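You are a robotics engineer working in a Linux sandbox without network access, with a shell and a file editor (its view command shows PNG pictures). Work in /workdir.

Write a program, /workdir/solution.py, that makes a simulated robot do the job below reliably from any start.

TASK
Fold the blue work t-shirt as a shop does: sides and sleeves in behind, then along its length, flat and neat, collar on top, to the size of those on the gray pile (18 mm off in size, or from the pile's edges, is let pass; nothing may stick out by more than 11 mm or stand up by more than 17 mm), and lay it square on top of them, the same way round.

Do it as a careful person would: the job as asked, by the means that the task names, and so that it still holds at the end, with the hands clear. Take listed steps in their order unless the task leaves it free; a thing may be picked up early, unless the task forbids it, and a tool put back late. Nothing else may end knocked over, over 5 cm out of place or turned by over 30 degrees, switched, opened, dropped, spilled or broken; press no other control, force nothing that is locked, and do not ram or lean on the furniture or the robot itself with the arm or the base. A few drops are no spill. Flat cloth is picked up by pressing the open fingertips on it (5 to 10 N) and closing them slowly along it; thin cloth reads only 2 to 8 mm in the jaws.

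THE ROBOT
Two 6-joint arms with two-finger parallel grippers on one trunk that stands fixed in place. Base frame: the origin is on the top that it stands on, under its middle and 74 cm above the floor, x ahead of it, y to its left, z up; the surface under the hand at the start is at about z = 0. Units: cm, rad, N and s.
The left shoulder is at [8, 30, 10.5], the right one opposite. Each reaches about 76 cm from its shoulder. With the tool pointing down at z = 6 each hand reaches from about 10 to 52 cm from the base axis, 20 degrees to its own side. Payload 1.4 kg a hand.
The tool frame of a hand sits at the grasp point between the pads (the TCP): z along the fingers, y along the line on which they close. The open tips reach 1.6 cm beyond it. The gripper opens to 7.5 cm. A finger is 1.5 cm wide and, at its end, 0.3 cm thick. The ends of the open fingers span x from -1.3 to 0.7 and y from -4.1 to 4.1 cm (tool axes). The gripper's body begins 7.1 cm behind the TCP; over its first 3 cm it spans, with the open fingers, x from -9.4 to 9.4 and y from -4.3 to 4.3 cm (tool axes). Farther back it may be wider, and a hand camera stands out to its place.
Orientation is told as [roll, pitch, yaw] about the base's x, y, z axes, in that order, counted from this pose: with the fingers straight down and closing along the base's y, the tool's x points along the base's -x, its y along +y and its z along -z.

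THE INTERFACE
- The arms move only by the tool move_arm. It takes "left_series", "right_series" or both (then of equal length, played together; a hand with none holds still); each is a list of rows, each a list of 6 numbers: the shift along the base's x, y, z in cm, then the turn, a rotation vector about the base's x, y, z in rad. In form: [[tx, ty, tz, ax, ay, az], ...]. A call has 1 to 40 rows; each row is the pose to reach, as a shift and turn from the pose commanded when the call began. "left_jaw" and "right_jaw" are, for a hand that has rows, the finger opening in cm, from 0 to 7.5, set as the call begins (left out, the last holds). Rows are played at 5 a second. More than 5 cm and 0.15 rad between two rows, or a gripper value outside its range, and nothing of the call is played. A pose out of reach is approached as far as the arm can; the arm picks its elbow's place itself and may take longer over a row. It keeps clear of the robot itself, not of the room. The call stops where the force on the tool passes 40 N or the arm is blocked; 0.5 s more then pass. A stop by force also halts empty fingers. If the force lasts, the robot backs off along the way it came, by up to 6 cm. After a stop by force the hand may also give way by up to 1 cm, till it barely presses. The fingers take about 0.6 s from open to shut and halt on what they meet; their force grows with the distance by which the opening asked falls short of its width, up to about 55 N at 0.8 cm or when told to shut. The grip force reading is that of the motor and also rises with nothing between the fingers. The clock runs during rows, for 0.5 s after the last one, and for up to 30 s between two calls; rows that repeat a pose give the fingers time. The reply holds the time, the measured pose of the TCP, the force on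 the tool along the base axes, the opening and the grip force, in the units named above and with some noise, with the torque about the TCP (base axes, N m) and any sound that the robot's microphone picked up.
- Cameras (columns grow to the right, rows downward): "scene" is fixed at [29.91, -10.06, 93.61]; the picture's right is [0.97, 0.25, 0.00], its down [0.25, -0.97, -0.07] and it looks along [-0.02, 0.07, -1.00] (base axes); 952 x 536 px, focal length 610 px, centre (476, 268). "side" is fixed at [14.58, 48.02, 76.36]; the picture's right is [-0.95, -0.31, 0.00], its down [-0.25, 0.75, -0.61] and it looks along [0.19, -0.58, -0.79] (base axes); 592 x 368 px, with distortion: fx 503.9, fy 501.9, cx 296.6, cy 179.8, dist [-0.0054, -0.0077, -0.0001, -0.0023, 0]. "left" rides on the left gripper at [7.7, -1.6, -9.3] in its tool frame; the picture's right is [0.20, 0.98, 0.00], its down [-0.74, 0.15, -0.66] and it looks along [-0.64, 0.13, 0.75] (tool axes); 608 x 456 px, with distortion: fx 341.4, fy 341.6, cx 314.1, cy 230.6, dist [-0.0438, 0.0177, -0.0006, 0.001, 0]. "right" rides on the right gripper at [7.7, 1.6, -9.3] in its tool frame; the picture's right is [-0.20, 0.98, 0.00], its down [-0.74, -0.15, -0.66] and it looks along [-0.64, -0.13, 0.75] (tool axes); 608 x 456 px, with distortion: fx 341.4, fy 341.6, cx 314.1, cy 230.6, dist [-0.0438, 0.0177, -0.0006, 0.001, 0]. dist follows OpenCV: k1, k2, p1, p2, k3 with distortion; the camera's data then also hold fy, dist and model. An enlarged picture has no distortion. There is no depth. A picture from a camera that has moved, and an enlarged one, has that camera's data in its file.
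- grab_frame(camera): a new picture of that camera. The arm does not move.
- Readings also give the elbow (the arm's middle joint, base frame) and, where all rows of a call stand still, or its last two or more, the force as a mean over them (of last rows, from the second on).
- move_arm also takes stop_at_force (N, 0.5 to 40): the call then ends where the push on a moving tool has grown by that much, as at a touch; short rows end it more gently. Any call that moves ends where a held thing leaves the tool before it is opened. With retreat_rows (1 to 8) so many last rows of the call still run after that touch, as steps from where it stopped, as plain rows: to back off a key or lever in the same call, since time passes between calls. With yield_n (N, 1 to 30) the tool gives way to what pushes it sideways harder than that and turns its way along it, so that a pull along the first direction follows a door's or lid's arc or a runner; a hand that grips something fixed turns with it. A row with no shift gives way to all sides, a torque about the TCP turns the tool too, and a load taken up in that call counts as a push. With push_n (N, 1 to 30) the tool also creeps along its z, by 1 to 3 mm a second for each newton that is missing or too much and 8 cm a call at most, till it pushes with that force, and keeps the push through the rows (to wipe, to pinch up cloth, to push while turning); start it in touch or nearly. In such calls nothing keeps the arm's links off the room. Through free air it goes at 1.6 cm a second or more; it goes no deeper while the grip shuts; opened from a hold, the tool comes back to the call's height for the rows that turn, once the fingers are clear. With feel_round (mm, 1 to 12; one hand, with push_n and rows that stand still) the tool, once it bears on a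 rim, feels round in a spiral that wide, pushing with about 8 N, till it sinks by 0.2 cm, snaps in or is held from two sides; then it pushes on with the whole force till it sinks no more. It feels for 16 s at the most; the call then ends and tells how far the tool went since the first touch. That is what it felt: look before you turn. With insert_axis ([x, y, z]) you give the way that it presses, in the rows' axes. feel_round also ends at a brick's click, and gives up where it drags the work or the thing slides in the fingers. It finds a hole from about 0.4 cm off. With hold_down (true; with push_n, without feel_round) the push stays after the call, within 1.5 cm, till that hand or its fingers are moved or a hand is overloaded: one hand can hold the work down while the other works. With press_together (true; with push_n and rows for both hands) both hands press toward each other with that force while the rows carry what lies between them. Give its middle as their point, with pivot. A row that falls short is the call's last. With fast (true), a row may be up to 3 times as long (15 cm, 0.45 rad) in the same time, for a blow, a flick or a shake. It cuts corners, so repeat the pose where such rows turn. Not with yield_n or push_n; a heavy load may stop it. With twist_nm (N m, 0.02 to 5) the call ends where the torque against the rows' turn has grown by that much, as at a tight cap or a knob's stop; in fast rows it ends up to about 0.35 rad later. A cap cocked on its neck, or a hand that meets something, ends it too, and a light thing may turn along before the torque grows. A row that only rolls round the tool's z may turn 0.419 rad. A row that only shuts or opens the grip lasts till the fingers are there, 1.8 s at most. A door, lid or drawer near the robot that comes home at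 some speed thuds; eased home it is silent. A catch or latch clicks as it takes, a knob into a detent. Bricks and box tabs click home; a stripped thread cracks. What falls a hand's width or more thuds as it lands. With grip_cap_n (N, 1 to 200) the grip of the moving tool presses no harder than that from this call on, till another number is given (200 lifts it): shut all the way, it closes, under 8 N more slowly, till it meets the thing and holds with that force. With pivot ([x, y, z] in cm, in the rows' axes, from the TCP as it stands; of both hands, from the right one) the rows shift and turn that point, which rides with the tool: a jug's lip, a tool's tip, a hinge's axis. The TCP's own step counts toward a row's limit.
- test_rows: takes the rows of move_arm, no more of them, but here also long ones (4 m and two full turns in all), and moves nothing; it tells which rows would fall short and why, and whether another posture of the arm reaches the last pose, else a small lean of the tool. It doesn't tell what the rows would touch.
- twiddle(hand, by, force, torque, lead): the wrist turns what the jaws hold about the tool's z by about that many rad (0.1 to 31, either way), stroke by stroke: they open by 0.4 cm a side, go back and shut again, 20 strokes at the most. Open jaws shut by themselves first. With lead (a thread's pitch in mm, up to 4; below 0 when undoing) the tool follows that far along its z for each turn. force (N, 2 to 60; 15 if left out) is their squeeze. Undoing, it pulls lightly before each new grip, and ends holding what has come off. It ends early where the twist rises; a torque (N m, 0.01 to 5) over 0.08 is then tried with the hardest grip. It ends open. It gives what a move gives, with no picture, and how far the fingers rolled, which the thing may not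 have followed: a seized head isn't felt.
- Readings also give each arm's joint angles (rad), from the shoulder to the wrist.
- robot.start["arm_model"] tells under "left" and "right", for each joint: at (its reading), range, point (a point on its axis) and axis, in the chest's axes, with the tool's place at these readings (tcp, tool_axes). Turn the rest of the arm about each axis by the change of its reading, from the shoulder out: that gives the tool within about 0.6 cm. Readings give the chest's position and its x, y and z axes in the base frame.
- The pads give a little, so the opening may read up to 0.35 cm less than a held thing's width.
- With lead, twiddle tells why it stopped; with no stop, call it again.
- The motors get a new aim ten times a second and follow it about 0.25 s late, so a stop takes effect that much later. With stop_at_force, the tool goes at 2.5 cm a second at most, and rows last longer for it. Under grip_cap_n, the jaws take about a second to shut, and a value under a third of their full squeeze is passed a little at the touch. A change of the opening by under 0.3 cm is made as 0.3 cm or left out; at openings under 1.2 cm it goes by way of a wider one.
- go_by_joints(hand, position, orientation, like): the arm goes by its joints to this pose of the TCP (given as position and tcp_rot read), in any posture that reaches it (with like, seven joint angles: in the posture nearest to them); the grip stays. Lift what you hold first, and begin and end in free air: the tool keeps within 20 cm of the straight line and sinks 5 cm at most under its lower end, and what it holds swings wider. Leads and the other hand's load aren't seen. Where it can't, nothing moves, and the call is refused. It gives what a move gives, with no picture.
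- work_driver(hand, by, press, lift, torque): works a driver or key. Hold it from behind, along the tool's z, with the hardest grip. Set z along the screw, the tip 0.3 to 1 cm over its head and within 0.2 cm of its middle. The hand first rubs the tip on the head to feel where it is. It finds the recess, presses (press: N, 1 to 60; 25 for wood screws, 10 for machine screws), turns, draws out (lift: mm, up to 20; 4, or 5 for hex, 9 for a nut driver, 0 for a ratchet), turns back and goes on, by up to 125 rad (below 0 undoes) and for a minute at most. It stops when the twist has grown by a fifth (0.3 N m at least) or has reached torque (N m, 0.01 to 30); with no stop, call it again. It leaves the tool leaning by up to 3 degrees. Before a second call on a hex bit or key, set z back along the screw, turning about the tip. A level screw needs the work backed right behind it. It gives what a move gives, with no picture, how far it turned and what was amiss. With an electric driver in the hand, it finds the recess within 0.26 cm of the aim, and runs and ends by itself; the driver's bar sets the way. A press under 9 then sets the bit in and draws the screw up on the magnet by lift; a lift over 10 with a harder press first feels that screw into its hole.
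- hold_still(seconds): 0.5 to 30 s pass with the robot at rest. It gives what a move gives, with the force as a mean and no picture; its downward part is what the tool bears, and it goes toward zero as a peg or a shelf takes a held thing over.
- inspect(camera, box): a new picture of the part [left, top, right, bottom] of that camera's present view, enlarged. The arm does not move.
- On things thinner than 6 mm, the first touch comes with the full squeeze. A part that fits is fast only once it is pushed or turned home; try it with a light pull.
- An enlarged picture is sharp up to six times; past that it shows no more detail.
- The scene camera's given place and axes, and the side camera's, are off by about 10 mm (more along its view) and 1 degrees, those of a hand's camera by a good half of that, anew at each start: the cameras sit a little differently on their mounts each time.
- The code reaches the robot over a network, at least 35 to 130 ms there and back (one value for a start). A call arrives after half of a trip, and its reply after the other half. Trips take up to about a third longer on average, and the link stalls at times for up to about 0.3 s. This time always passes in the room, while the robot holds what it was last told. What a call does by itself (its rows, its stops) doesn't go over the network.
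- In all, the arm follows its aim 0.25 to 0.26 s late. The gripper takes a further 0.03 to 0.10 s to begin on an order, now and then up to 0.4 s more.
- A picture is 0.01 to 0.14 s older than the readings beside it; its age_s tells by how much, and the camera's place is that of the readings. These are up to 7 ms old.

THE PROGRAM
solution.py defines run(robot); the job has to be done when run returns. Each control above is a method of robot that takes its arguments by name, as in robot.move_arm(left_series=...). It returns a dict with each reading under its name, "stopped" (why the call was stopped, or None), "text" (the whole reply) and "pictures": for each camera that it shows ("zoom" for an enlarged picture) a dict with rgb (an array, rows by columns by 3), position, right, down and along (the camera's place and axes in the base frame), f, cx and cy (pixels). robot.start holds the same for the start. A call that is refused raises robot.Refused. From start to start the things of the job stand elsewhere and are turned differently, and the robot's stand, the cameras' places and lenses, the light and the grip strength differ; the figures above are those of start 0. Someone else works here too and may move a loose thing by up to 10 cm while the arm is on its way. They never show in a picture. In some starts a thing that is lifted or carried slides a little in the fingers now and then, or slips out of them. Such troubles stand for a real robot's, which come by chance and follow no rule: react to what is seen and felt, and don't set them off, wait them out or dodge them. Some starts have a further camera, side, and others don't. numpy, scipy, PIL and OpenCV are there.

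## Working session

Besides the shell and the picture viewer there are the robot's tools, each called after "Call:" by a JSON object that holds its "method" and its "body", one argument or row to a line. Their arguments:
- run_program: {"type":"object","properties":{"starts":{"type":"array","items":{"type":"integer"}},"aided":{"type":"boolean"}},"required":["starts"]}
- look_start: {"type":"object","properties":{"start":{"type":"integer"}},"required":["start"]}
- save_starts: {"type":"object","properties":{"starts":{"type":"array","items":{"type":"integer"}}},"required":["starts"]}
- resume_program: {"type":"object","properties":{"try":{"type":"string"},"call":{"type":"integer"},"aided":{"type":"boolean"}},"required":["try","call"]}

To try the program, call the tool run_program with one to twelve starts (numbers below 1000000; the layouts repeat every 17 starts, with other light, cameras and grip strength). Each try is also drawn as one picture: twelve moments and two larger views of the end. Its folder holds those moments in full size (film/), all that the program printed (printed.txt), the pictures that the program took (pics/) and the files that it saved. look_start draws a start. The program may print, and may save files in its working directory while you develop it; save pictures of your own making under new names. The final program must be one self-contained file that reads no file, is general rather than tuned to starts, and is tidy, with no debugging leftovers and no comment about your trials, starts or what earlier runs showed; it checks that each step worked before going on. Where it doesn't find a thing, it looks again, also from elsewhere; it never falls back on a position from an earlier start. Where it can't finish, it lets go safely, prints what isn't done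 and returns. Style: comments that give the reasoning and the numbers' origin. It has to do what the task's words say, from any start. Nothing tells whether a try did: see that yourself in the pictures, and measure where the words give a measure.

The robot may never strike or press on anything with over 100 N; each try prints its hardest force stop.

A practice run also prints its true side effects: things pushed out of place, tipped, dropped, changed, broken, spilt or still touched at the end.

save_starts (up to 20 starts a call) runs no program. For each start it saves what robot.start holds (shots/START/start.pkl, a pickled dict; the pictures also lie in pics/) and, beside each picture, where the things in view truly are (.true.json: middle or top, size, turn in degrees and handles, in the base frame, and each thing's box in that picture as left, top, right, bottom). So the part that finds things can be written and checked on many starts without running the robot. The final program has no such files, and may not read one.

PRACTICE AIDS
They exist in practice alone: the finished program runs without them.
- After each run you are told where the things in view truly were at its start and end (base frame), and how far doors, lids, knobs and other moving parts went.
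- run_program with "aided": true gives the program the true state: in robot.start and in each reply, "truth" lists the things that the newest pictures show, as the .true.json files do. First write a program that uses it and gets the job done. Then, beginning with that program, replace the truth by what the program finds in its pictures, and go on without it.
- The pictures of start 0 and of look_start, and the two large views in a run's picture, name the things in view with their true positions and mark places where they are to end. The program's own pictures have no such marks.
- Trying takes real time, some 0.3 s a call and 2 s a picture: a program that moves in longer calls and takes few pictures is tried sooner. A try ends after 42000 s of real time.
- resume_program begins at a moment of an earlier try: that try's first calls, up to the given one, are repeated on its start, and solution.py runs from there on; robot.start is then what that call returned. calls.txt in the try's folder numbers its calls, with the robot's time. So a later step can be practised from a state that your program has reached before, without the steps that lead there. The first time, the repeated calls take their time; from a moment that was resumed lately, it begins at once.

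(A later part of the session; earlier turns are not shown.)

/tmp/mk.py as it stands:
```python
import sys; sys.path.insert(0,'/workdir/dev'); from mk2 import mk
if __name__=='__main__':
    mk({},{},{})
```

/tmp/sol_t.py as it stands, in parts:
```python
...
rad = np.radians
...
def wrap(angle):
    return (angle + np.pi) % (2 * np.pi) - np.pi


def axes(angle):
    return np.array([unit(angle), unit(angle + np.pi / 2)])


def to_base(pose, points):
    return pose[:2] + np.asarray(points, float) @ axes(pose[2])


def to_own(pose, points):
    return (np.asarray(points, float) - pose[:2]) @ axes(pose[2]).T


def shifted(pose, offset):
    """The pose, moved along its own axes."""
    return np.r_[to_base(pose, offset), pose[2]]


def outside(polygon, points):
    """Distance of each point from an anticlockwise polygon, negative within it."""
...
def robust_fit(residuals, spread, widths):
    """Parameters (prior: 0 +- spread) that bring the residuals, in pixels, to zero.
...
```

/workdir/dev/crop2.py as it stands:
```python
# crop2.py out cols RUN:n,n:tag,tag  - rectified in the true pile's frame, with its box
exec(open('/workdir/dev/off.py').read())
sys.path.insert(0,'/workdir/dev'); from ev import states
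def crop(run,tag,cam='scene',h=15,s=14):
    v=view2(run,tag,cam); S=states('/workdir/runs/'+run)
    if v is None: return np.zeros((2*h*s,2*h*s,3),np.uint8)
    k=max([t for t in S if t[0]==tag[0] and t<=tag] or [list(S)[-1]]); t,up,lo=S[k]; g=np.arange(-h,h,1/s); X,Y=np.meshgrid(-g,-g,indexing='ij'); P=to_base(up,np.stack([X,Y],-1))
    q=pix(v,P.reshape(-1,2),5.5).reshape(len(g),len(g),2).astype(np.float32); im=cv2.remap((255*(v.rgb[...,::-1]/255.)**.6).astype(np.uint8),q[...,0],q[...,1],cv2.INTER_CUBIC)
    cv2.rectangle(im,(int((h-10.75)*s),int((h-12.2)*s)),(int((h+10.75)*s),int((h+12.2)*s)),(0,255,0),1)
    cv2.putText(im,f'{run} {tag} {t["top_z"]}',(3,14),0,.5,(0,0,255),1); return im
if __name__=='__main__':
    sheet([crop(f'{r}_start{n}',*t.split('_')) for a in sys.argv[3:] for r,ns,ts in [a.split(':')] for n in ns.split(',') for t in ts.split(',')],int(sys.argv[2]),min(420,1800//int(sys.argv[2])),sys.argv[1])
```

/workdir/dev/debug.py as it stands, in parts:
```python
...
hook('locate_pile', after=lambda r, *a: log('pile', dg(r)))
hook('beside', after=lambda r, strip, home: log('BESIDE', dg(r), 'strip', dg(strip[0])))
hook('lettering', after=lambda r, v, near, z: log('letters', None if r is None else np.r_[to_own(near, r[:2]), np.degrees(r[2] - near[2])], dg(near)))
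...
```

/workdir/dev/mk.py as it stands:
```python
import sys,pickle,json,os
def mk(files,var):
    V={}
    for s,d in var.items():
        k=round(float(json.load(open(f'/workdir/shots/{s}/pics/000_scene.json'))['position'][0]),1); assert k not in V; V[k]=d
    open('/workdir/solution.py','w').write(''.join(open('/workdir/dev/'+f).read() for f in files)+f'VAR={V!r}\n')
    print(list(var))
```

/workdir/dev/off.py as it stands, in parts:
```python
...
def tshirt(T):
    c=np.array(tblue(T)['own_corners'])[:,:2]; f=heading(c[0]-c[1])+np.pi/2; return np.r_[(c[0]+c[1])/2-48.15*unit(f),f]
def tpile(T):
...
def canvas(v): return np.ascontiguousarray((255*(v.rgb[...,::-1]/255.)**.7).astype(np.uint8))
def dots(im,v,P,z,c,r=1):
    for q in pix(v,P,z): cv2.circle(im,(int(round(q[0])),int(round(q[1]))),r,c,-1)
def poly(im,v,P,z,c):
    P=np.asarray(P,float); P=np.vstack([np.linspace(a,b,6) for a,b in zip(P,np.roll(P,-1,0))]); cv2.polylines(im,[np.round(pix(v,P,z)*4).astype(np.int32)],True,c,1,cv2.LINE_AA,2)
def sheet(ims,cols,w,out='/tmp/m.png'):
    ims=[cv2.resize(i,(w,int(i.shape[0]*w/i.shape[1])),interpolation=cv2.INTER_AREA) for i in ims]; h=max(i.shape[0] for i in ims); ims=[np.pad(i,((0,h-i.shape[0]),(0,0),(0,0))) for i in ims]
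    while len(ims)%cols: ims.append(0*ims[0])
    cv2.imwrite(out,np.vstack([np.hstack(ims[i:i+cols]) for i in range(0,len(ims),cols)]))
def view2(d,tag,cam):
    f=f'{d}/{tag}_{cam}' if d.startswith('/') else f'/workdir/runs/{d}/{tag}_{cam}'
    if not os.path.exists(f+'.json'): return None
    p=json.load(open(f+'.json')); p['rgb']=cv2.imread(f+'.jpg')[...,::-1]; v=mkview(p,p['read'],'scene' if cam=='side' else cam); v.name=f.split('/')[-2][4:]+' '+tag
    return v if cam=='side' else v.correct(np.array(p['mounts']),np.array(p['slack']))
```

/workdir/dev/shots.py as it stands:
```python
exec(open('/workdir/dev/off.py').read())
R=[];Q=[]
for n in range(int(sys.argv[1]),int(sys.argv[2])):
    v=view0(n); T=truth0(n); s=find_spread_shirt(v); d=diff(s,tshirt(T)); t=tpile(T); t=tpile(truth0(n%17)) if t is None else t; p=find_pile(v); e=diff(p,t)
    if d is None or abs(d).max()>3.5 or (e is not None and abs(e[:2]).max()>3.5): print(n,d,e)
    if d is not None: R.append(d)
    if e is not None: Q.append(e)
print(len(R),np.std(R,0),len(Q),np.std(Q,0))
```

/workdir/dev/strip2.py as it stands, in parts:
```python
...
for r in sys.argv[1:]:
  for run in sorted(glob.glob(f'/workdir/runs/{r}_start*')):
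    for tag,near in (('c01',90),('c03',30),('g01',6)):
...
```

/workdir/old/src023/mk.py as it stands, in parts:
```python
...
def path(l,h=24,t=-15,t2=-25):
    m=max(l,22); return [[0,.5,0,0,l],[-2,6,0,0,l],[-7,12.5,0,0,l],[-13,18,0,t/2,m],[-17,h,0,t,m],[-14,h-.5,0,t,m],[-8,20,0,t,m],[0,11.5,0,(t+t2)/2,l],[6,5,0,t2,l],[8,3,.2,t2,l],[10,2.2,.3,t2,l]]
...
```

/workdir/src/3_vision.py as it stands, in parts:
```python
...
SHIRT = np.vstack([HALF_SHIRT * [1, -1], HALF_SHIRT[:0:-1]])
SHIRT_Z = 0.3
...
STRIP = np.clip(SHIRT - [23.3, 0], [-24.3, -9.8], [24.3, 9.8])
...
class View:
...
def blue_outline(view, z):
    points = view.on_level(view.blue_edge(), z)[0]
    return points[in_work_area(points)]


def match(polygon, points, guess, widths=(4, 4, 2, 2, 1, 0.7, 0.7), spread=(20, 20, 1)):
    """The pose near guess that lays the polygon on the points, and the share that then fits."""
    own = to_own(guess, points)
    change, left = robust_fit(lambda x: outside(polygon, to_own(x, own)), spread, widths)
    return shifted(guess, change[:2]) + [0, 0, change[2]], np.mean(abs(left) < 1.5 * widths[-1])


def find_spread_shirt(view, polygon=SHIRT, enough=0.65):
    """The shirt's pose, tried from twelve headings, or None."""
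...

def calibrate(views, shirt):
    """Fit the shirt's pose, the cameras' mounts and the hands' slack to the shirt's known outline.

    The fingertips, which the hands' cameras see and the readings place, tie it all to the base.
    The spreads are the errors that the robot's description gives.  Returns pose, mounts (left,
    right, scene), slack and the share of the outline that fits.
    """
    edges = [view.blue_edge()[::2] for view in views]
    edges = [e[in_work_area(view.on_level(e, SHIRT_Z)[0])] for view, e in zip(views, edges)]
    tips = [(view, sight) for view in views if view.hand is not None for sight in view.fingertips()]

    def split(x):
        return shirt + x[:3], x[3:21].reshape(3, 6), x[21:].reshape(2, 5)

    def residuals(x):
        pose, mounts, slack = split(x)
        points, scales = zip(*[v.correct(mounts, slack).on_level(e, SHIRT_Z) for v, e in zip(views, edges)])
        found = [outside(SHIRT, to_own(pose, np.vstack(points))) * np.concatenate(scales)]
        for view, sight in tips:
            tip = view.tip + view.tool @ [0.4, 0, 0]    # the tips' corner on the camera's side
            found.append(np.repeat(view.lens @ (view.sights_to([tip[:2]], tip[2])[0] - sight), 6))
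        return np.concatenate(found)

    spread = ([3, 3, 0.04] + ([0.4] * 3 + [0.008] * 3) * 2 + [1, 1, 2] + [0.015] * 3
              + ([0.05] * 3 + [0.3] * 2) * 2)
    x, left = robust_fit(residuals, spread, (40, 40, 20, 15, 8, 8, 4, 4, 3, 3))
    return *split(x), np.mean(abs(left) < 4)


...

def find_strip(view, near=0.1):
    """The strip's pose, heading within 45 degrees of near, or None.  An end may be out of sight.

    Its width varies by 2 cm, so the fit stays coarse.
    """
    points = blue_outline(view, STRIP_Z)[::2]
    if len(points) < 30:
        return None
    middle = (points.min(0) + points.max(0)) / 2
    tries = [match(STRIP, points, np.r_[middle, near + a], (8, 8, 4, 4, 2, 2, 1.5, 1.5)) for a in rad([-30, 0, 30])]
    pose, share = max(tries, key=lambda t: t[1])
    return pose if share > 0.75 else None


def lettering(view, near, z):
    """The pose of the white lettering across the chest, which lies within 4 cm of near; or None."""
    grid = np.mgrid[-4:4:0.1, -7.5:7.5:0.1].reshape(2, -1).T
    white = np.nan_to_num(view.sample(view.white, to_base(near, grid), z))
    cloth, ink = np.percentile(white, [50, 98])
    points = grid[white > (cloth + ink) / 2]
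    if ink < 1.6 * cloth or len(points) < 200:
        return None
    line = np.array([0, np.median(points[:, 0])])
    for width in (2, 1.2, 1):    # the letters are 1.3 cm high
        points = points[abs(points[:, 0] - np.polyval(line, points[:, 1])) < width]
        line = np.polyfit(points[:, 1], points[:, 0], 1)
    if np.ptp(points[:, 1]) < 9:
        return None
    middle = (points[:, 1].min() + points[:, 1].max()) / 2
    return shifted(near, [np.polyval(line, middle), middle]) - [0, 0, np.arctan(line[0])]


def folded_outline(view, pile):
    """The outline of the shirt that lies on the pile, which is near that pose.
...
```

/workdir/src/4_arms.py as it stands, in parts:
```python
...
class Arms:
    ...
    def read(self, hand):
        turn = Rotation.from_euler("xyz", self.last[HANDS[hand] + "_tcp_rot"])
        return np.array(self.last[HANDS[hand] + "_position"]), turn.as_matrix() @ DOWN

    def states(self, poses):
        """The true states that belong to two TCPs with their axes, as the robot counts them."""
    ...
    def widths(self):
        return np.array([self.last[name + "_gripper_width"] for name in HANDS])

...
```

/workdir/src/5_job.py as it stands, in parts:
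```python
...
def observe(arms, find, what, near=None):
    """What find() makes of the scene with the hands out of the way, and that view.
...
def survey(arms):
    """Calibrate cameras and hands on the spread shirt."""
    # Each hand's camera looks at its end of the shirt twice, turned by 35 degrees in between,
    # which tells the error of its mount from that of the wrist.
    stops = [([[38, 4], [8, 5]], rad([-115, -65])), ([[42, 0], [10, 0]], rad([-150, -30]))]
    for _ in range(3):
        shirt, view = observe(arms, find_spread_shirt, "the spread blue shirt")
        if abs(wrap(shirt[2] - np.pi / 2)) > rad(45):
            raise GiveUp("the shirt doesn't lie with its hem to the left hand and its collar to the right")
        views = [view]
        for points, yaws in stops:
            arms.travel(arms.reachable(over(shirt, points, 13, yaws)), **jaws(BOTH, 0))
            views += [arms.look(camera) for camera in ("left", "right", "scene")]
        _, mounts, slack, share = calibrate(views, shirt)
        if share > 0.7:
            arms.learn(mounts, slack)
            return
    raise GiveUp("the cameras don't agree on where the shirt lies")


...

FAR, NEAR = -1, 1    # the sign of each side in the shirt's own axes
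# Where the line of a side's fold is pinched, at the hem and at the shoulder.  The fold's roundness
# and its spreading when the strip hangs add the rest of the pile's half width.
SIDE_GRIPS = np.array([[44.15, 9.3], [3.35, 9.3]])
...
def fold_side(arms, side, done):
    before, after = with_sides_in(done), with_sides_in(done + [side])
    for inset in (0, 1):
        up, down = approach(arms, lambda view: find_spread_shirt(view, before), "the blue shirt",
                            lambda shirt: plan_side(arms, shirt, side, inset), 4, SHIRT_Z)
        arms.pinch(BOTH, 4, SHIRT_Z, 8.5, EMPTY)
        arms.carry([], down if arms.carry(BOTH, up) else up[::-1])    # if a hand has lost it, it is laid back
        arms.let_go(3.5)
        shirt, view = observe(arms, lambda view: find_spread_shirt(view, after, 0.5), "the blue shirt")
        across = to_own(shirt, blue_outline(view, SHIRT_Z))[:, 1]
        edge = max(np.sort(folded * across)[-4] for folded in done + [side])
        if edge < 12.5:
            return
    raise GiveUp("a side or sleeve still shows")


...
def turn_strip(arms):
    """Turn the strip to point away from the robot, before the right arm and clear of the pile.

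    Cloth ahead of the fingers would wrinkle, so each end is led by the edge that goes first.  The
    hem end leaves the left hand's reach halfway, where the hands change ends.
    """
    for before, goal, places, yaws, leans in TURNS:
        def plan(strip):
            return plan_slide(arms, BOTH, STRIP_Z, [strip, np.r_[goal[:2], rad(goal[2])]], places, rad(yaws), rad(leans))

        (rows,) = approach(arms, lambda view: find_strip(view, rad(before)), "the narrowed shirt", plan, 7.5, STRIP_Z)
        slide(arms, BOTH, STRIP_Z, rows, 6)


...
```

```bash
cd /workdir; python3 - <<'E'
p='src/3_vision.py'; s=open(p).read()
a=s.index('def match('); b=s.index('def calibrate(')
s=s[:a]+'''def match(polygon, points, guess, widths, spread=(20, 20, 1)):
    """The pose near guess that lays the polygon on the points, and the share that then fits."""
    own = to_own(guess, points)
    change, left = robust_fit(lambda x: outside(polygon, to_own(x, own)), spread, widths)
    return shifted(guess, change[:2]) + [0, 0, change[2]], np.mean(abs(left) < 1.5 * widths[-1])


def find_blue(view, polygon, headings, fine=0.7, enough=0.5):
    """The pose of the shirt with that outline, tried from those headings (degrees); or None.

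    Enough of what shows must fit to about fine cm; the rest may be out of sight.
    """
    points = blue_outline(view, SHIRT_Z)
    if len(points) < 60:
        return None
    middle, own_middle = ((p.min(0) + p.max(0)) / 2 for p in (points, polygon))
    tries = [match(polygon, points[::5], np.r_[middle - own_middle @ axes(a), a],
                   np.maximum([8, 8, 4, 4, 2, 2, 1], fine)) for a in rad(headings)]
    best = max(tries, key=lambda t: t[1])[0]
    pose, share = match(polygon, points, best, np.maximum([4, 4, 2, 2, 1, 0.7, 0.7], fine))
    return np.r_[pose[:2], wrap(pose[2])] if share > enough else None


def find_strip(view, near=5):
    """The strip's pose, heading near so many degrees, or None.  Its width varies by 2 cm."""
    return find_blue(view, STRIP, (near - 30, near, near + 30), 1.5, 0.75)


'''+s[b:]
a=s.index('def find_strip(view, near=0.1)'); b=s.index('def lettering(')
s=s[:a]+s[b:]
open(p,'w').write(s)
p='src/5_job.py'; s=open(p).read()
s=s.replace('observe(arms, find_spread_shirt, "the spread blue shirt")','observe(arms, lambda view: find_blue(view, SHIRT, range(0, 360, 30)), "the spread blue shirt")')
s=s.replace("lambda view: find_spread_shirt(view, before)","lambda view: find_blue(view, before, ACROSS)")
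s=s.replace("lambda view: find_spread_shirt(view, after, 0.5)","lambda view: find_blue(view, after, ACROSS, 1.5, 0.4)")
s=s.replace("find_strip(view, rad(before))","find_strip(view, before)")
s=s.replace("""FAR, NEAR = -1, 1    # the sign of each side in the shirt's own axes
""","""FAR, NEAR = -1, 1         # the sign of each side in the shirt's own axes
ACROSS = (60, 90, 120)    # headings, in degrees, of a shirt that lies across before the robot
""")
open(p,'w').write(s)
E
sed -i "s/'strip', dg(strip\[0\])/'strip', dg(strip)/" dev/debug.py; sed -i 's/find_spread_shirt(v)/find_blue(v,SHIRT,range(0,360,30))/' dev/shots.py; grep -n find_spread src/*.py
python3 /tmp/mk.py; cd /tmp/dry; (timeout 550 python3 /workdir/dev/fake3.py 105 116 136 > /tmp/a.txt 2>&1 &) ; timeout 550 python3 /workdir/dev/fake3.py 145 151 169 2>&1 | cut -c1-600; sleep 8; cut -c1-600 /tmp/a.txt
```

```text
[] []
Not done: folding the shirt and laying it square on the pile (the blue shirt is not to be seen).
145 t 59 cpu 3.1
Not done: folding the shirt and laying it square on the pile (a side or sleeve still shows).
151 t 82 cpu 3.6
Done: the folded shirt lies on the pile.
169 t 312 cpu 13.9 BESIDE [39.5 13.6 -3. ] strip [ 38.57 -17.4    4.12] BACK 1 [ 1.73 29.67] 29 BACK 1 [ 4.89 14.23] -8 JUDGE [-0.54  0.46  0.02  0.78] JUDGE [-0.54  0.46  0.02  0.78] JUDGE [-0.54  0.46  0.02  0.78] JUDGE [-0.54  0.46  0.02  0.78] BACK -1 [-16.62 -24.42] -25 BACK -1 [ -6.83 -12.54] -58 BACK -1 [0.1  0.81] 0 BACKOK True
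Not done: folding the shirt along its length, square onto the pile (the narrowed shirt is not to be seen).
105 t 79 cpu 3.5
Not done: folding the shirt along its length, square onto the pile (the narrowed shirt is not to be seen).
116 t 59 cpu 3.2
Not done: folding the shirt along its length, square onto the pile (the narrowed shirt is not to be seen).
136 t 59 cpu 3.1
```

```bash
cd /workdir; cat > /tmp/t.py <<'E'
exec(open('/workdir/dev/off.py').read())
ims=[]
for n in (145,151,105,116,136):
    d=f'/tmp/f{n}'; tag=sorted(os.path.basename(f)[:3] for f in glob.glob(d+'/[bc]*_scene.json'))[-1]; v=view2(d,tag,'scene'); P=blue_outline(v,.3); im=canvas(v); dots(im,v,P,.3,(0,0,255)); ims.append(im)
    for fine in (1.5,2.5):
        H=(60,90,120) if tag[0]=='b' or tag<'c03' else (0,30,60)
        p=find_blue(v,STRIP,H,fine,0); print(n,tag,len(P),p,None if p is None else np.mean(abs(outside(STRIP,to_own(p,P)))<1.5*fine))
        if p is not None: poly(im,v,to_base(p,STRIP),.3,(0,255,0) if fine<2 else (255,0,255))
sheet(ims,2,640)
E
python3 /tmp/t.py
```

```text
145 b05 322 [35.03 -6.85  1.82] 0.860248447204969
145 b05 322 [35.4  -6.76  1.83] 1.0
151 b06 255 [33.47 -9.24  1.64] 0.807843137254902
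151 b06 255 [33.93 -9.21  1.65] 1.0
105 c04 286 [ 36.43 -11.31   0.44] 0.6783216783216783
105 c04 286 [ 36.09 -10.7    0.44] 1.0
116 c02 302 [34.38 -6.53  1.76] 0.6788079470198676
116 c02 302 [35.33 -6.44  1.74] 1.0
136 c02 250 [37.05 -6.42  1.82] 0.808
136 c02 250 [36.78 -6.58  1.82] 1.0
```

View /tmp/m.png

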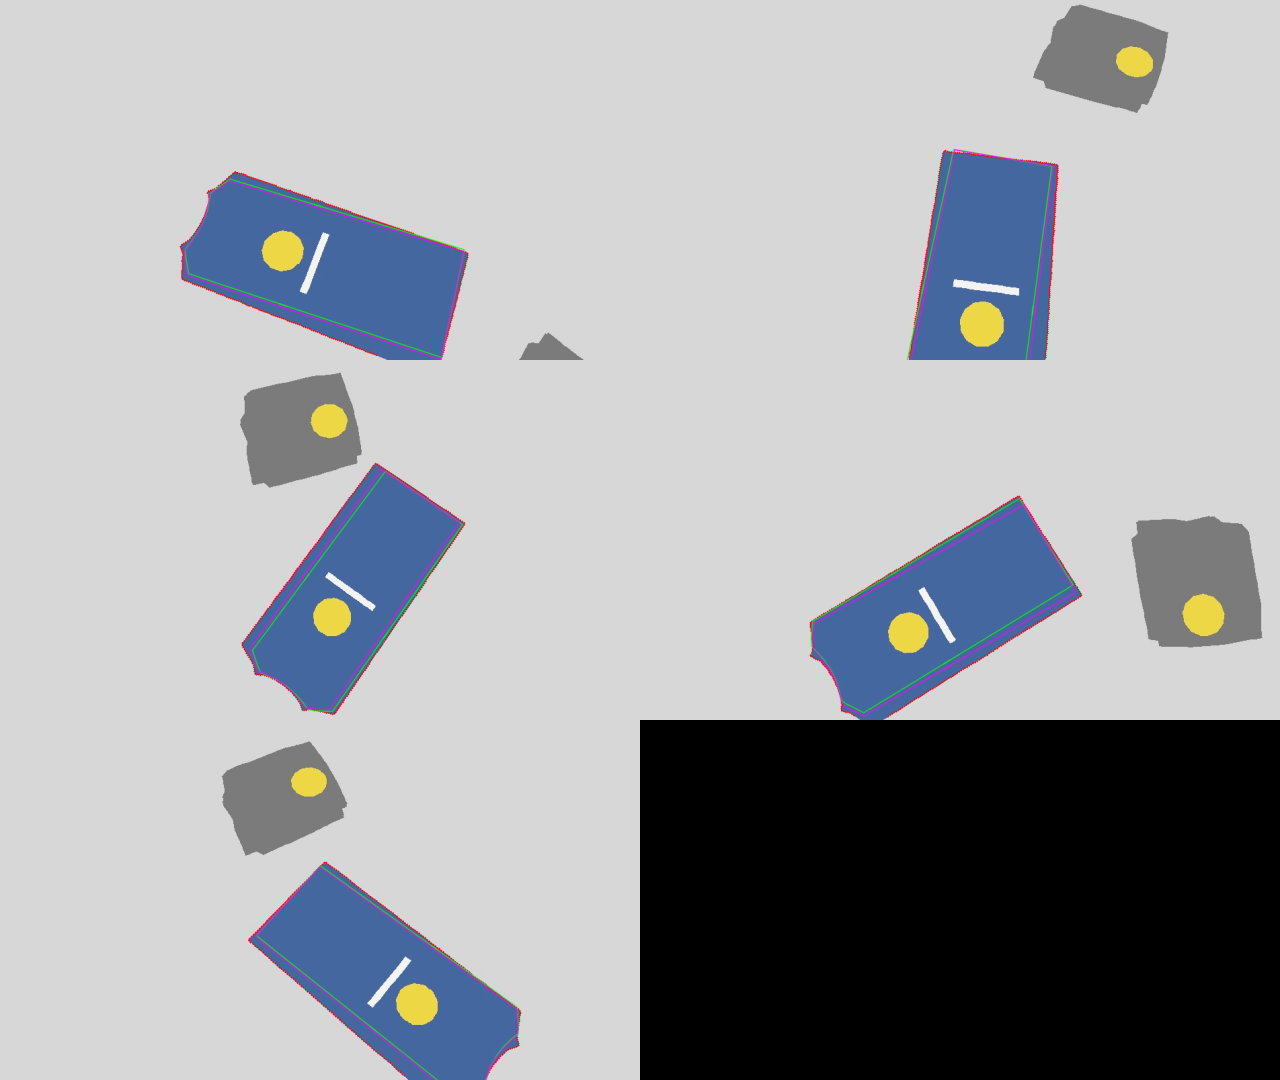

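```bash
cd /workdir; sed -i 's/(near - 30, near, near + 30), 1.5, 0.75)/(near - 30, near, near + 30), 2.5, 0.85)/' src/3_vision.py; sed -i 's/find_blue(view, after, ACROSS, 1.5, 0.4)/find_blue(view, after, ACROSS, 2.5, 0.4)/' src/5_job.py
python3 /tmp/mk.py; cd /tmp/dry; (timeout 550 python3 /workdir/dev/fake3.py 105 116 136 > /tmp/a.txt 2>&1 &) ; timeout 550 python3 /workdir/dev/fake3.py 145 151 2 2>&1 | cut -c1-700; sleep 8; cut -c1-700 /tmp/a.txt
```

```text
[] []
Done: the folded shirt lies on the pile.
145 t 319 cpu 13.0 BESIDE [38.   13.43 -3.  ] strip [ 39.13 -17.57   4.  ] BACK 1 [-0.37 26.52] -3 BACK 1 [-0.38 12.85] 4 JUDGE None JUDGE None JUDGE [-0.55  0.12 -0.55  0.67] JUDGE None JUDGE None JUDGE [-0.55  0.12 -0.55  0.67] JUDGE None JUDGE None JUDGE [-0.55  0.12 -0.55  0.67] JUDGE None JUDGE None JUDGE [-0.55  0.12 -0.55  0.67] BACK -1 [  1.89 -26.93] 3 BACK -1 [  0.38 -13.39] 7 BACK -1 [-0.71  0.51] -2 BACKOK True
Not done: folding the shirt along its length, square onto the pile (an edge of the shirt is 1.9 cm off the pile's).
151 t 306 cpu 12.6 BESIDE [39.5  13.81 -3.  ] strip [ 38.73 -17.19   5.88] BACK 1 [ 6.08 29.33] -2 BACK 1 [ 3.17 14.06] -22 JUDGE [-0.37  1.91  0.33 -0.91] JUDGE [-0.37  1.91  0.33 -0.91] JUDGE [-0.37  1.91  0.33 -0.91] JUDGE [-0.37  1.91  0.33 -0.91] BACK -1 [ -4.93 -29.96] 1 BACK -1 [ -2.75 -14.5 ] -20 BACK -1 [-0.68  0.64] 0 BACKOK True
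Done: the folded shirt lies on the pile.
2 t 312 cpu 13.6 BESIDE [39.5  13.46 -3.  ] strip [ 39.06 -17.54   4.06] BACK 1 [ 7.35 24.28] 10 BACK 1 [ 6.84 10.84] -17 JUDGE [-0.31  0.37 -0.08  0.91] JUDGE [-0.31  0.37 -0.08  0.91] JUDGE [-0.31  0.37 -0.08  0.91] JUDGE [-0.31  0.37 -0.08  0.91] BACK -1 [-12.24 -22.25] -8 BACK -1 [ -5.72 -10.89] -56 BACK -1 [0.46 0.9 ] -1 BACKOK True
Done: the folded shirt lies on the pile.
105 t 284 cpu 11.6 BESIDE [39.5  13.98 -3.  ] strip [ 39.01 -17.02   3.12] BACK 1 [ 2.63 10.59] -11 JUDGE [-0.51  0.57 -0.04  0.76] JUDGE [-0.51  0.57 -0.04  0.76] JUDGE [-0.51  0.57 -0.04  0.76] JUDGE [-0.51  0.57 -0.04  0.76] BACK -1 [ -1.07 -10.72] 13 BACK -1 [-1.48  0.5 ] -12 BACKOK True
Done: the folded shirt lies on the pile.
116 t 296 cpu 12.3 BESIDE [39.5  13.42 -3.  ] strip [ 38.63 -17.58   5.03] BACK 1 [ 5.82 27.82] -11 BACK 1 [ 2.43 13.49] -17 JUDGE [-0.61  0.55  0.07  0.83] JUDGE [-0.61  0.55  0.07  0.83] JUDGE [-0.61  0.55  0.07  0.83] JUDGE [-0.61  0.55  0.07  0.83] BACK -1 [ -0.22 -28.86] 10 BACK -1 [ -1.09 -13.96] -7 BACK -1 [-0.63  0.58] 0 BACKOK True
Done: the folded shirt lies on the pile.
136 t 294 cpu 12.2 BESIDE [39.5  13.76 -3.  ] strip [ 38.9  -17.24   4.03] BACK 1 [ 3.02 23.82] -7 BACK 1 [ 1.18 11.46] -11 JUDGE [-0.57  0.74 -0.03  0.64] JUDGE [-0.57  0.74 -0.03  0.64] JUDGE [-0.57  0.74 -0.03  0.64] JUDGE [-0.57  0.74 -0.03  0.64] BACK -1 [  0.02 -24.45] 7 BACK -1 [ -0.82 -11.7 ] -4 BACK -1 [-0.8   0.49] -1 BACKOK True
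```

```bash
cd /workdir; python3 dev/crop2.py /tmp/m.png 4 039:52,53,54,55,57,59,61,62,63,64,65:e04; timeout 300 python3 dev/shape.py 039 e01,e02,e03,e04 e04
```

```text
w8 w3 w-3 w-8 | L W | stick back right front left | top
gray [ 19.1  20.1  20.6  20.9  23.6  20.9   1.0   1.0   0.8   0.6]
e01 [ 18.3  20.1  22.2  22.9  24.8  23.1   1.3   1.3   1.5   1.2   8.3] sd [ 0.8  1.0  1.0  0.3]
e02 [ 18.4  20.1  21.2  21.3  24.7  21.7   1.4   1.1   1.5   1.0   8.3] sd [ 0.7  0.8  0.8  0.3]
e03 [ 18.8  20.4  21.8  21.9  24.7  22.3   1.4   1.1   1.4   1.0   7.5] sd [ 0.6  0.6  0.7  0.2]
  52 [ 19.9  22.1  22.9  23.1  24.9  23.8   1.3   1.4   1.4   0.9   7.0] 
  53 [ 19.1  20.2  21.4  21.4  25.0  21.6   1.5   1.0   0.9   0.8   7.3] 
  54 [ 19.1  20.8  22.1  22.2  25.1  22.4   1.5   1.1   1.2   1.1   7.6] 
  55 [ 18.8  20.6  22.1  22.3  25.1  22.4   1.5   1.0   1.6   0.9   7.0] 
  57 [ 17.3  19.0  20.9  21.7  24.9  22.0   1.4   1.4   1.1   1.3   7.1] 
  59 [ 19.4  21.1  22.4  21.7  24.4  22.4   1.1   1.0   1.4   0.9   7.0] 
  61 [ 18.7  20.4  21.9  23.2  24.8  23.4   1.2   1.2   1.1   1.5   7.1] 
  62 [ 18.4  19.9  21.4  22.0  24.8  22.0   1.3   1.1   1.3   0.8   7.7] 
  63 [ 18.5  20.2  21.6  22.4  24.8  22.6   1.2   1.4   1.7   0.9   7.2] 
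  64 [ 19.2  20.5  21.4  22.0  24.4  22.0   0.9   0.8   1.6   1.1   7.6] 
  65 [ 19.1  19.6  20.5  21.0  24.9  21.1   1.3   1.1   1.6   0.9   7.2] 
e04 [ 18.9  20.4  21.7  22.1  24.8  22.3   1.3   1.1   1.3   1.0   7.3] sd [ 0.6  0.7  0.7  0.2]
```

View /tmp/m.png

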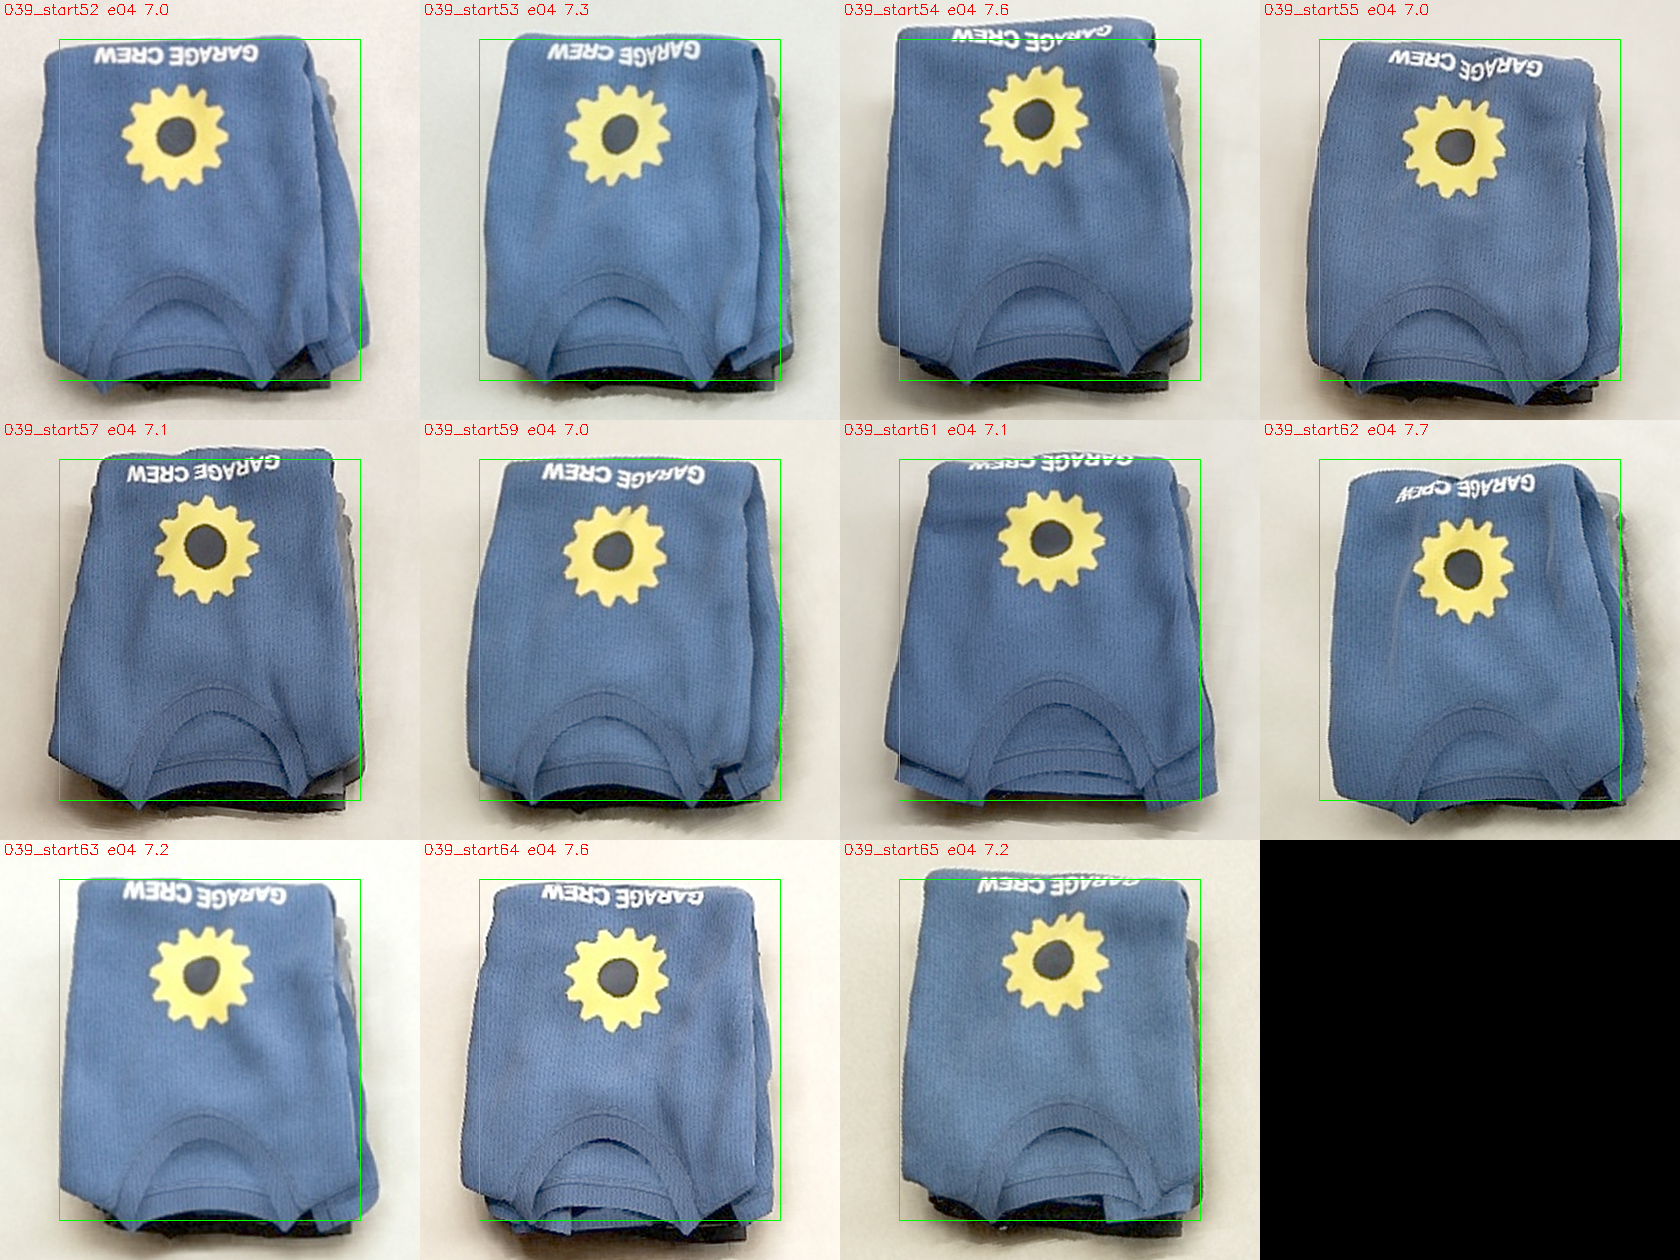

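```bash
cd /workdir; cat dev/rel.py; cat > dev/hem.py <<'E'
# hem.py RUN... : hem corners and edges across the strip, before the lift and on the pile
exec(open('/workdir/dev/off.py').read())
sys.path.insert(0,'/workdir/dev'); from ev import states
np.set_printoptions(precision=1,sign=' ',floatmode='fixed'); R=[]
print('strip: hemL hemR neck | edges L at -20 0 22, R | lay: hemL hemR neck | L at -9 -4 8, R | W')
for r in sys.argv[1:]:
  for run in sorted(glob.glob(f'/workdir/runs/{r}_start*'),key=lambda r:int(r.split('start')[1])):
    S=states(run)
    if 'e01' not in S: continue
    v=view2(run,'g01','scene'); t=S['g01'][0]; p=find_strip(v); P=to_own(p,blue_outline(v,.6))
    def edge(P,x,s):
        q=P[(abs(P[:,0]-x)<1.5)&(P[:,1]*s>6),1]*s; return q.max() if len(q) else np.nan
    O=to_own(p,np.array(t['own_corners'])[:2,:2])[::-1,1]; n=to_own(p,t['neck'][:2])[1]
    a=np.r_[O,n,[edge(P,x,s) for s in (1,-1) for x in (-20,0,22)]]
    t,up,lo=S['e01']; v=view2(run,'e01','scene'); P=to_own(up,folded_outline(v,up)); O=to_own(up,np.array(t['own_corners'])[:2,:2])[::-1,1]; n=to_own(up,t['neck'][:2])[1]
    b=np.r_[O,n,[edge(P,x,s) for s in (1,-1) for x in (-9,-4,8)],np.ptp(P[:,1])]; R.append(np.r_[a,b])
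    if r==sys.argv[-1]: print(run[-3:],a,b)
R=np.array(R); print(np.nanmean(R,0),np.nanstd(R,0),sep='\n'); np.save('/tmp/hem.npy',R)
ok=np.isfinite(R).all(1); print(np.round(np.corrcoef(R[ok].T)[[9,10,11,12,15,18],:9],1))
E
timeout 550 python3 dev/hem.py 036 037 038 039
```

```text
# rel.py RUN : lower shirt relative to the upper one through the run, and the pushes' ends
import sys,glob,re,numpy as np
sys.path.insert(0,'/workdir/dev')
np.set_printoptions(precision=1,suppress=True,sign=' ',floatmode='fixed')
for run in sorted(glob.glob(f'/workdir/runs/{sys.argv[1]}_start*'),key=lambda r:int(r.split('start')[1])):
    P={};out=[];L=open(run+'/log.txt').read().split('\n');last=None
    for i,l in enumerate(L):
        m=re.match(r'  PILE (\w+) \[(.*)\] (.*)',l)
        if m:
            c=eval(m[2]); P[c[2]>2]=np.r_[c[:2],float(m[3])]
            if len(P)==2 and not L[i+1].startswith('  PILE'):
                u,lo=P[True],P[False];a=np.radians(u[2]);d=lo[:2]-u[:2]
                r=np.r_[d@[np.cos(a),np.sin(a)],d@[-np.sin(a),np.cos(a)],lo[2]-u[2]]
                if m[1][0] in 'sqfz' or m[1]=='g01': out.append(f'{m[1]} {r}')
        if 'carry<push_pile' in l: out.append('P'+re.search(r'\] (\[.*?\])',L[i+1])[1].replace('.','').replace('  ',' '))
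    print(run.split('start')[1],' '.join(out))
strip: hemL hemR neck | edges L at -20 0 22, R | lay: hemL hemR neck | L at -9 -4 8, R | W
t52 [ 4.7 -4.9 -1.0 10.0  9.4 10.3 10.2  9.1 10.4] [  5.7 -10.5   1.2  12.2  12.5  11.6  12.3  12.1   8.3  24.8]
t53 [ 3.2 -3.4 -0.1  9.6  9.6 10.1 10.2  9.4 10.4] [ 5.2 -6.9  1.6 10.6 10.5  8.9 11.6 11.7  9.8 22.2]
t54 [ 6.6 -2.4 -1.0  9.9  9.7  9.7 10.1  8.9 10.2] [ 5.9 -7.8 -0.3 12.3 12.1 11.1 10.5 10.7  7.6 23.1]
t55 [ 3.1 -3.7 -0.4  9.7  9.8  9.4 10.5  8.8 10.3] [ 6.7 -7.0  2.5 12.3 11.8  9.9 11.7 11.3  8.8 24.0]
t57 [ 2.1 -2.4  1.0  9.4  9.2  9.8  9.6  8.7  9.7] [ 6.4 -7.8  0.6 12.3 11.7  8.1 10.3 10.8  8.7 23.3]
t59 [ 3.0 -4.9 -1.2  9.5  9.3 10.1 10.2  8.7 10.7] [ 6.9 -9.3  0.9 11.8 11.7  9.3 11.3 11.3  9.8 23.1]
t61 [ 7.9 -3.4 -0.3  9.7  9.1 10.3  9.5  9.0 10.1] [ 6.9 -8.1 -0.4 11.8 11.5  9.4 12.1 11.8  9.6 23.9]
t62 [ 4.0 -2.6 -0.4  9.3  9.8  9.5 10.2  8.8 10.5] [  5.9 -10.3   0.2  10.5  10.3   8.5  13.0  12.7   9.5  23.4]
t63 [ 2.2 -3.7 -0.3  9.6  9.8  9.8 10.2  8.9 10.4] [ 5.4 -9.1  1.0 11.4 11.1  9.4 12.6 11.7  8.9 24.0]
t64 [ 3.2 -5.2 -1.3  9.9  9.9 10.5  9.9  9.2 10.9] [ 5.8 -9.4  0.6 12.0 11.9  9.6 10.6 11.0  9.0 23.1]
t65 [ 3.6 -2.7 -1.0  9.9  9.5 10.3  9.9  9.1 10.2] [ 6.7 -3.9 -0.9 10.5 10.4  9.1 10.3 10.1  9.8 20.9]
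[ 3.9 -3.8 -0.5  9.7  9.7 10.0 10.1  9.0 10.5  6.8 -7.3  0.8 11.5 11.4  9.7 11.4 11.2  9.3 23.1]
[ 1.5  1.2  0.7  0.3  0.3  0.4  0.3  0.3  0.5  1.4  1.9  1.1  0.8  0.8  0.9  1.0  0.9  0.8  0.8]
[[-0.1 -0.1  0.1  0.1  0.1  0.0  0.3  0.0  0.0]
 [-0.2  0.3  0.0  0.1 -0.0 -0.1  0.1  0.0 -0.3]
 [-0.3 -0.4  0.4 -0.2  0.3 -0.0  0.4 -0.1  0.3]
 [-0.3 -0.5 -0.2  0.1  0.1  0.1  0.3  0.0  0.1]
 [ 0.5  0.2  0.2  0.1  0.1  0.0 -0.1  0.1  0.0]
 [ 0.3 -0.3  0.0  0.2  0.2  0.1  0.2  0.1  0.2]]
```

```bash
cd /workdir; for s in 52 61 63 59; do echo $s; grep "OVER\|JUDGE\|OFF" runs/039_start$s/log.txt; done; python3 dev/crop2.py /tmp/m.png 4 039:52:e01 039:52:e02 039:52:e03 039:52:e04 039:61:e01 039:61:e02 039:61:e03 039:61:e04
```

```text
52
OFF h01 [ 0.35 -0.03  0.12]
JUDGE [-0.18  2.21  0.45  0.87]
OVER e01 [ 0.87  0.82  0.73 -0.4   1.78  2.21  2.16  0.96]
JUDGE [-0.22  0.81  0.3   0.82]
OVER e02 [ 0.82  0.58  0.49 -0.73  0.8   0.81  0.81 -0.98]
JUDGE [-0.53  1.    0.67  0.98]
OVER e03 [ 0.92  0.87  0.47 -0.78  0.78  1.    1.   -0.82]
JUDGE [-0.47  1.18  0.68  0.75]
61
OFF h01 [ 1.13 -0.97 -0.01]
OFF h02 [-0.42 -0.06 -0.01]
JUDGE [ 0.36  1.25 -0.09  1.06]
OVER e01 [ 0.67  1.06  1.06 -0.18  0.84  1.17  1.25  1.25]
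JUDGE [ 0.36  1.12 -0.08  0.23]
OVER e02 [ 0.12  0.23  0.23 -0.57  0.64  1.    1.12  1.12]
JUDGE [0.44 0.89 0.07 0.7 ]
OVER e03 [ 0.57  0.7   0.7  -0.44  0.46  0.86  0.89  0.89]
JUDGE [0.39 0.99 0.11 0.97]
63
OFF h01 [0.1  0.39 0.01]
JUDGE [0.19 1.13 0.83 1.27]
OVER e01 [ 0.92  1.27  1.27 -1.13  0.34  0.83  1.13  1.13]
JUDGE [-0.11 -0.39  0.77  0.16]
OVER e02 [ 0.05  0.16  0.13 -1.28 -0.76 -0.76 -0.39 -0.39]
JUDGE [-0.19  0.08  0.73  0.65]
OVER e03 [ 0.52  0.65  0.64 -1.04 -0.32 -0.17  0.08 -0.24]
JUDGE [0.06 0.52 0.73 0.51]
59
OFF h01 [ 0.8  -0.78 -0.05]
OFF h02 [ 0.13 -0.15 -0.02]
JUDGE [-0.04  0.86  0.03  0.69]
OVER e01 [ 0.63  0.69  0.67 -0.44  0.86  0.86  0.63 -0.29]
JUDGE [-0.    0.56  0.06 -0.06]
OVER e02 [-0.06 -0.12 -0.49 -0.8   0.4   0.39  0.56 -0.2 ]
JUDGE [-0.18  0.49  0.21  0.4 ]
OVER e03 [ 0.4   0.39 -0.01 -0.65  0.49  0.11  0.33 -0.42]
JUDGE [-0.08  0.69  0.24  0.15]
```

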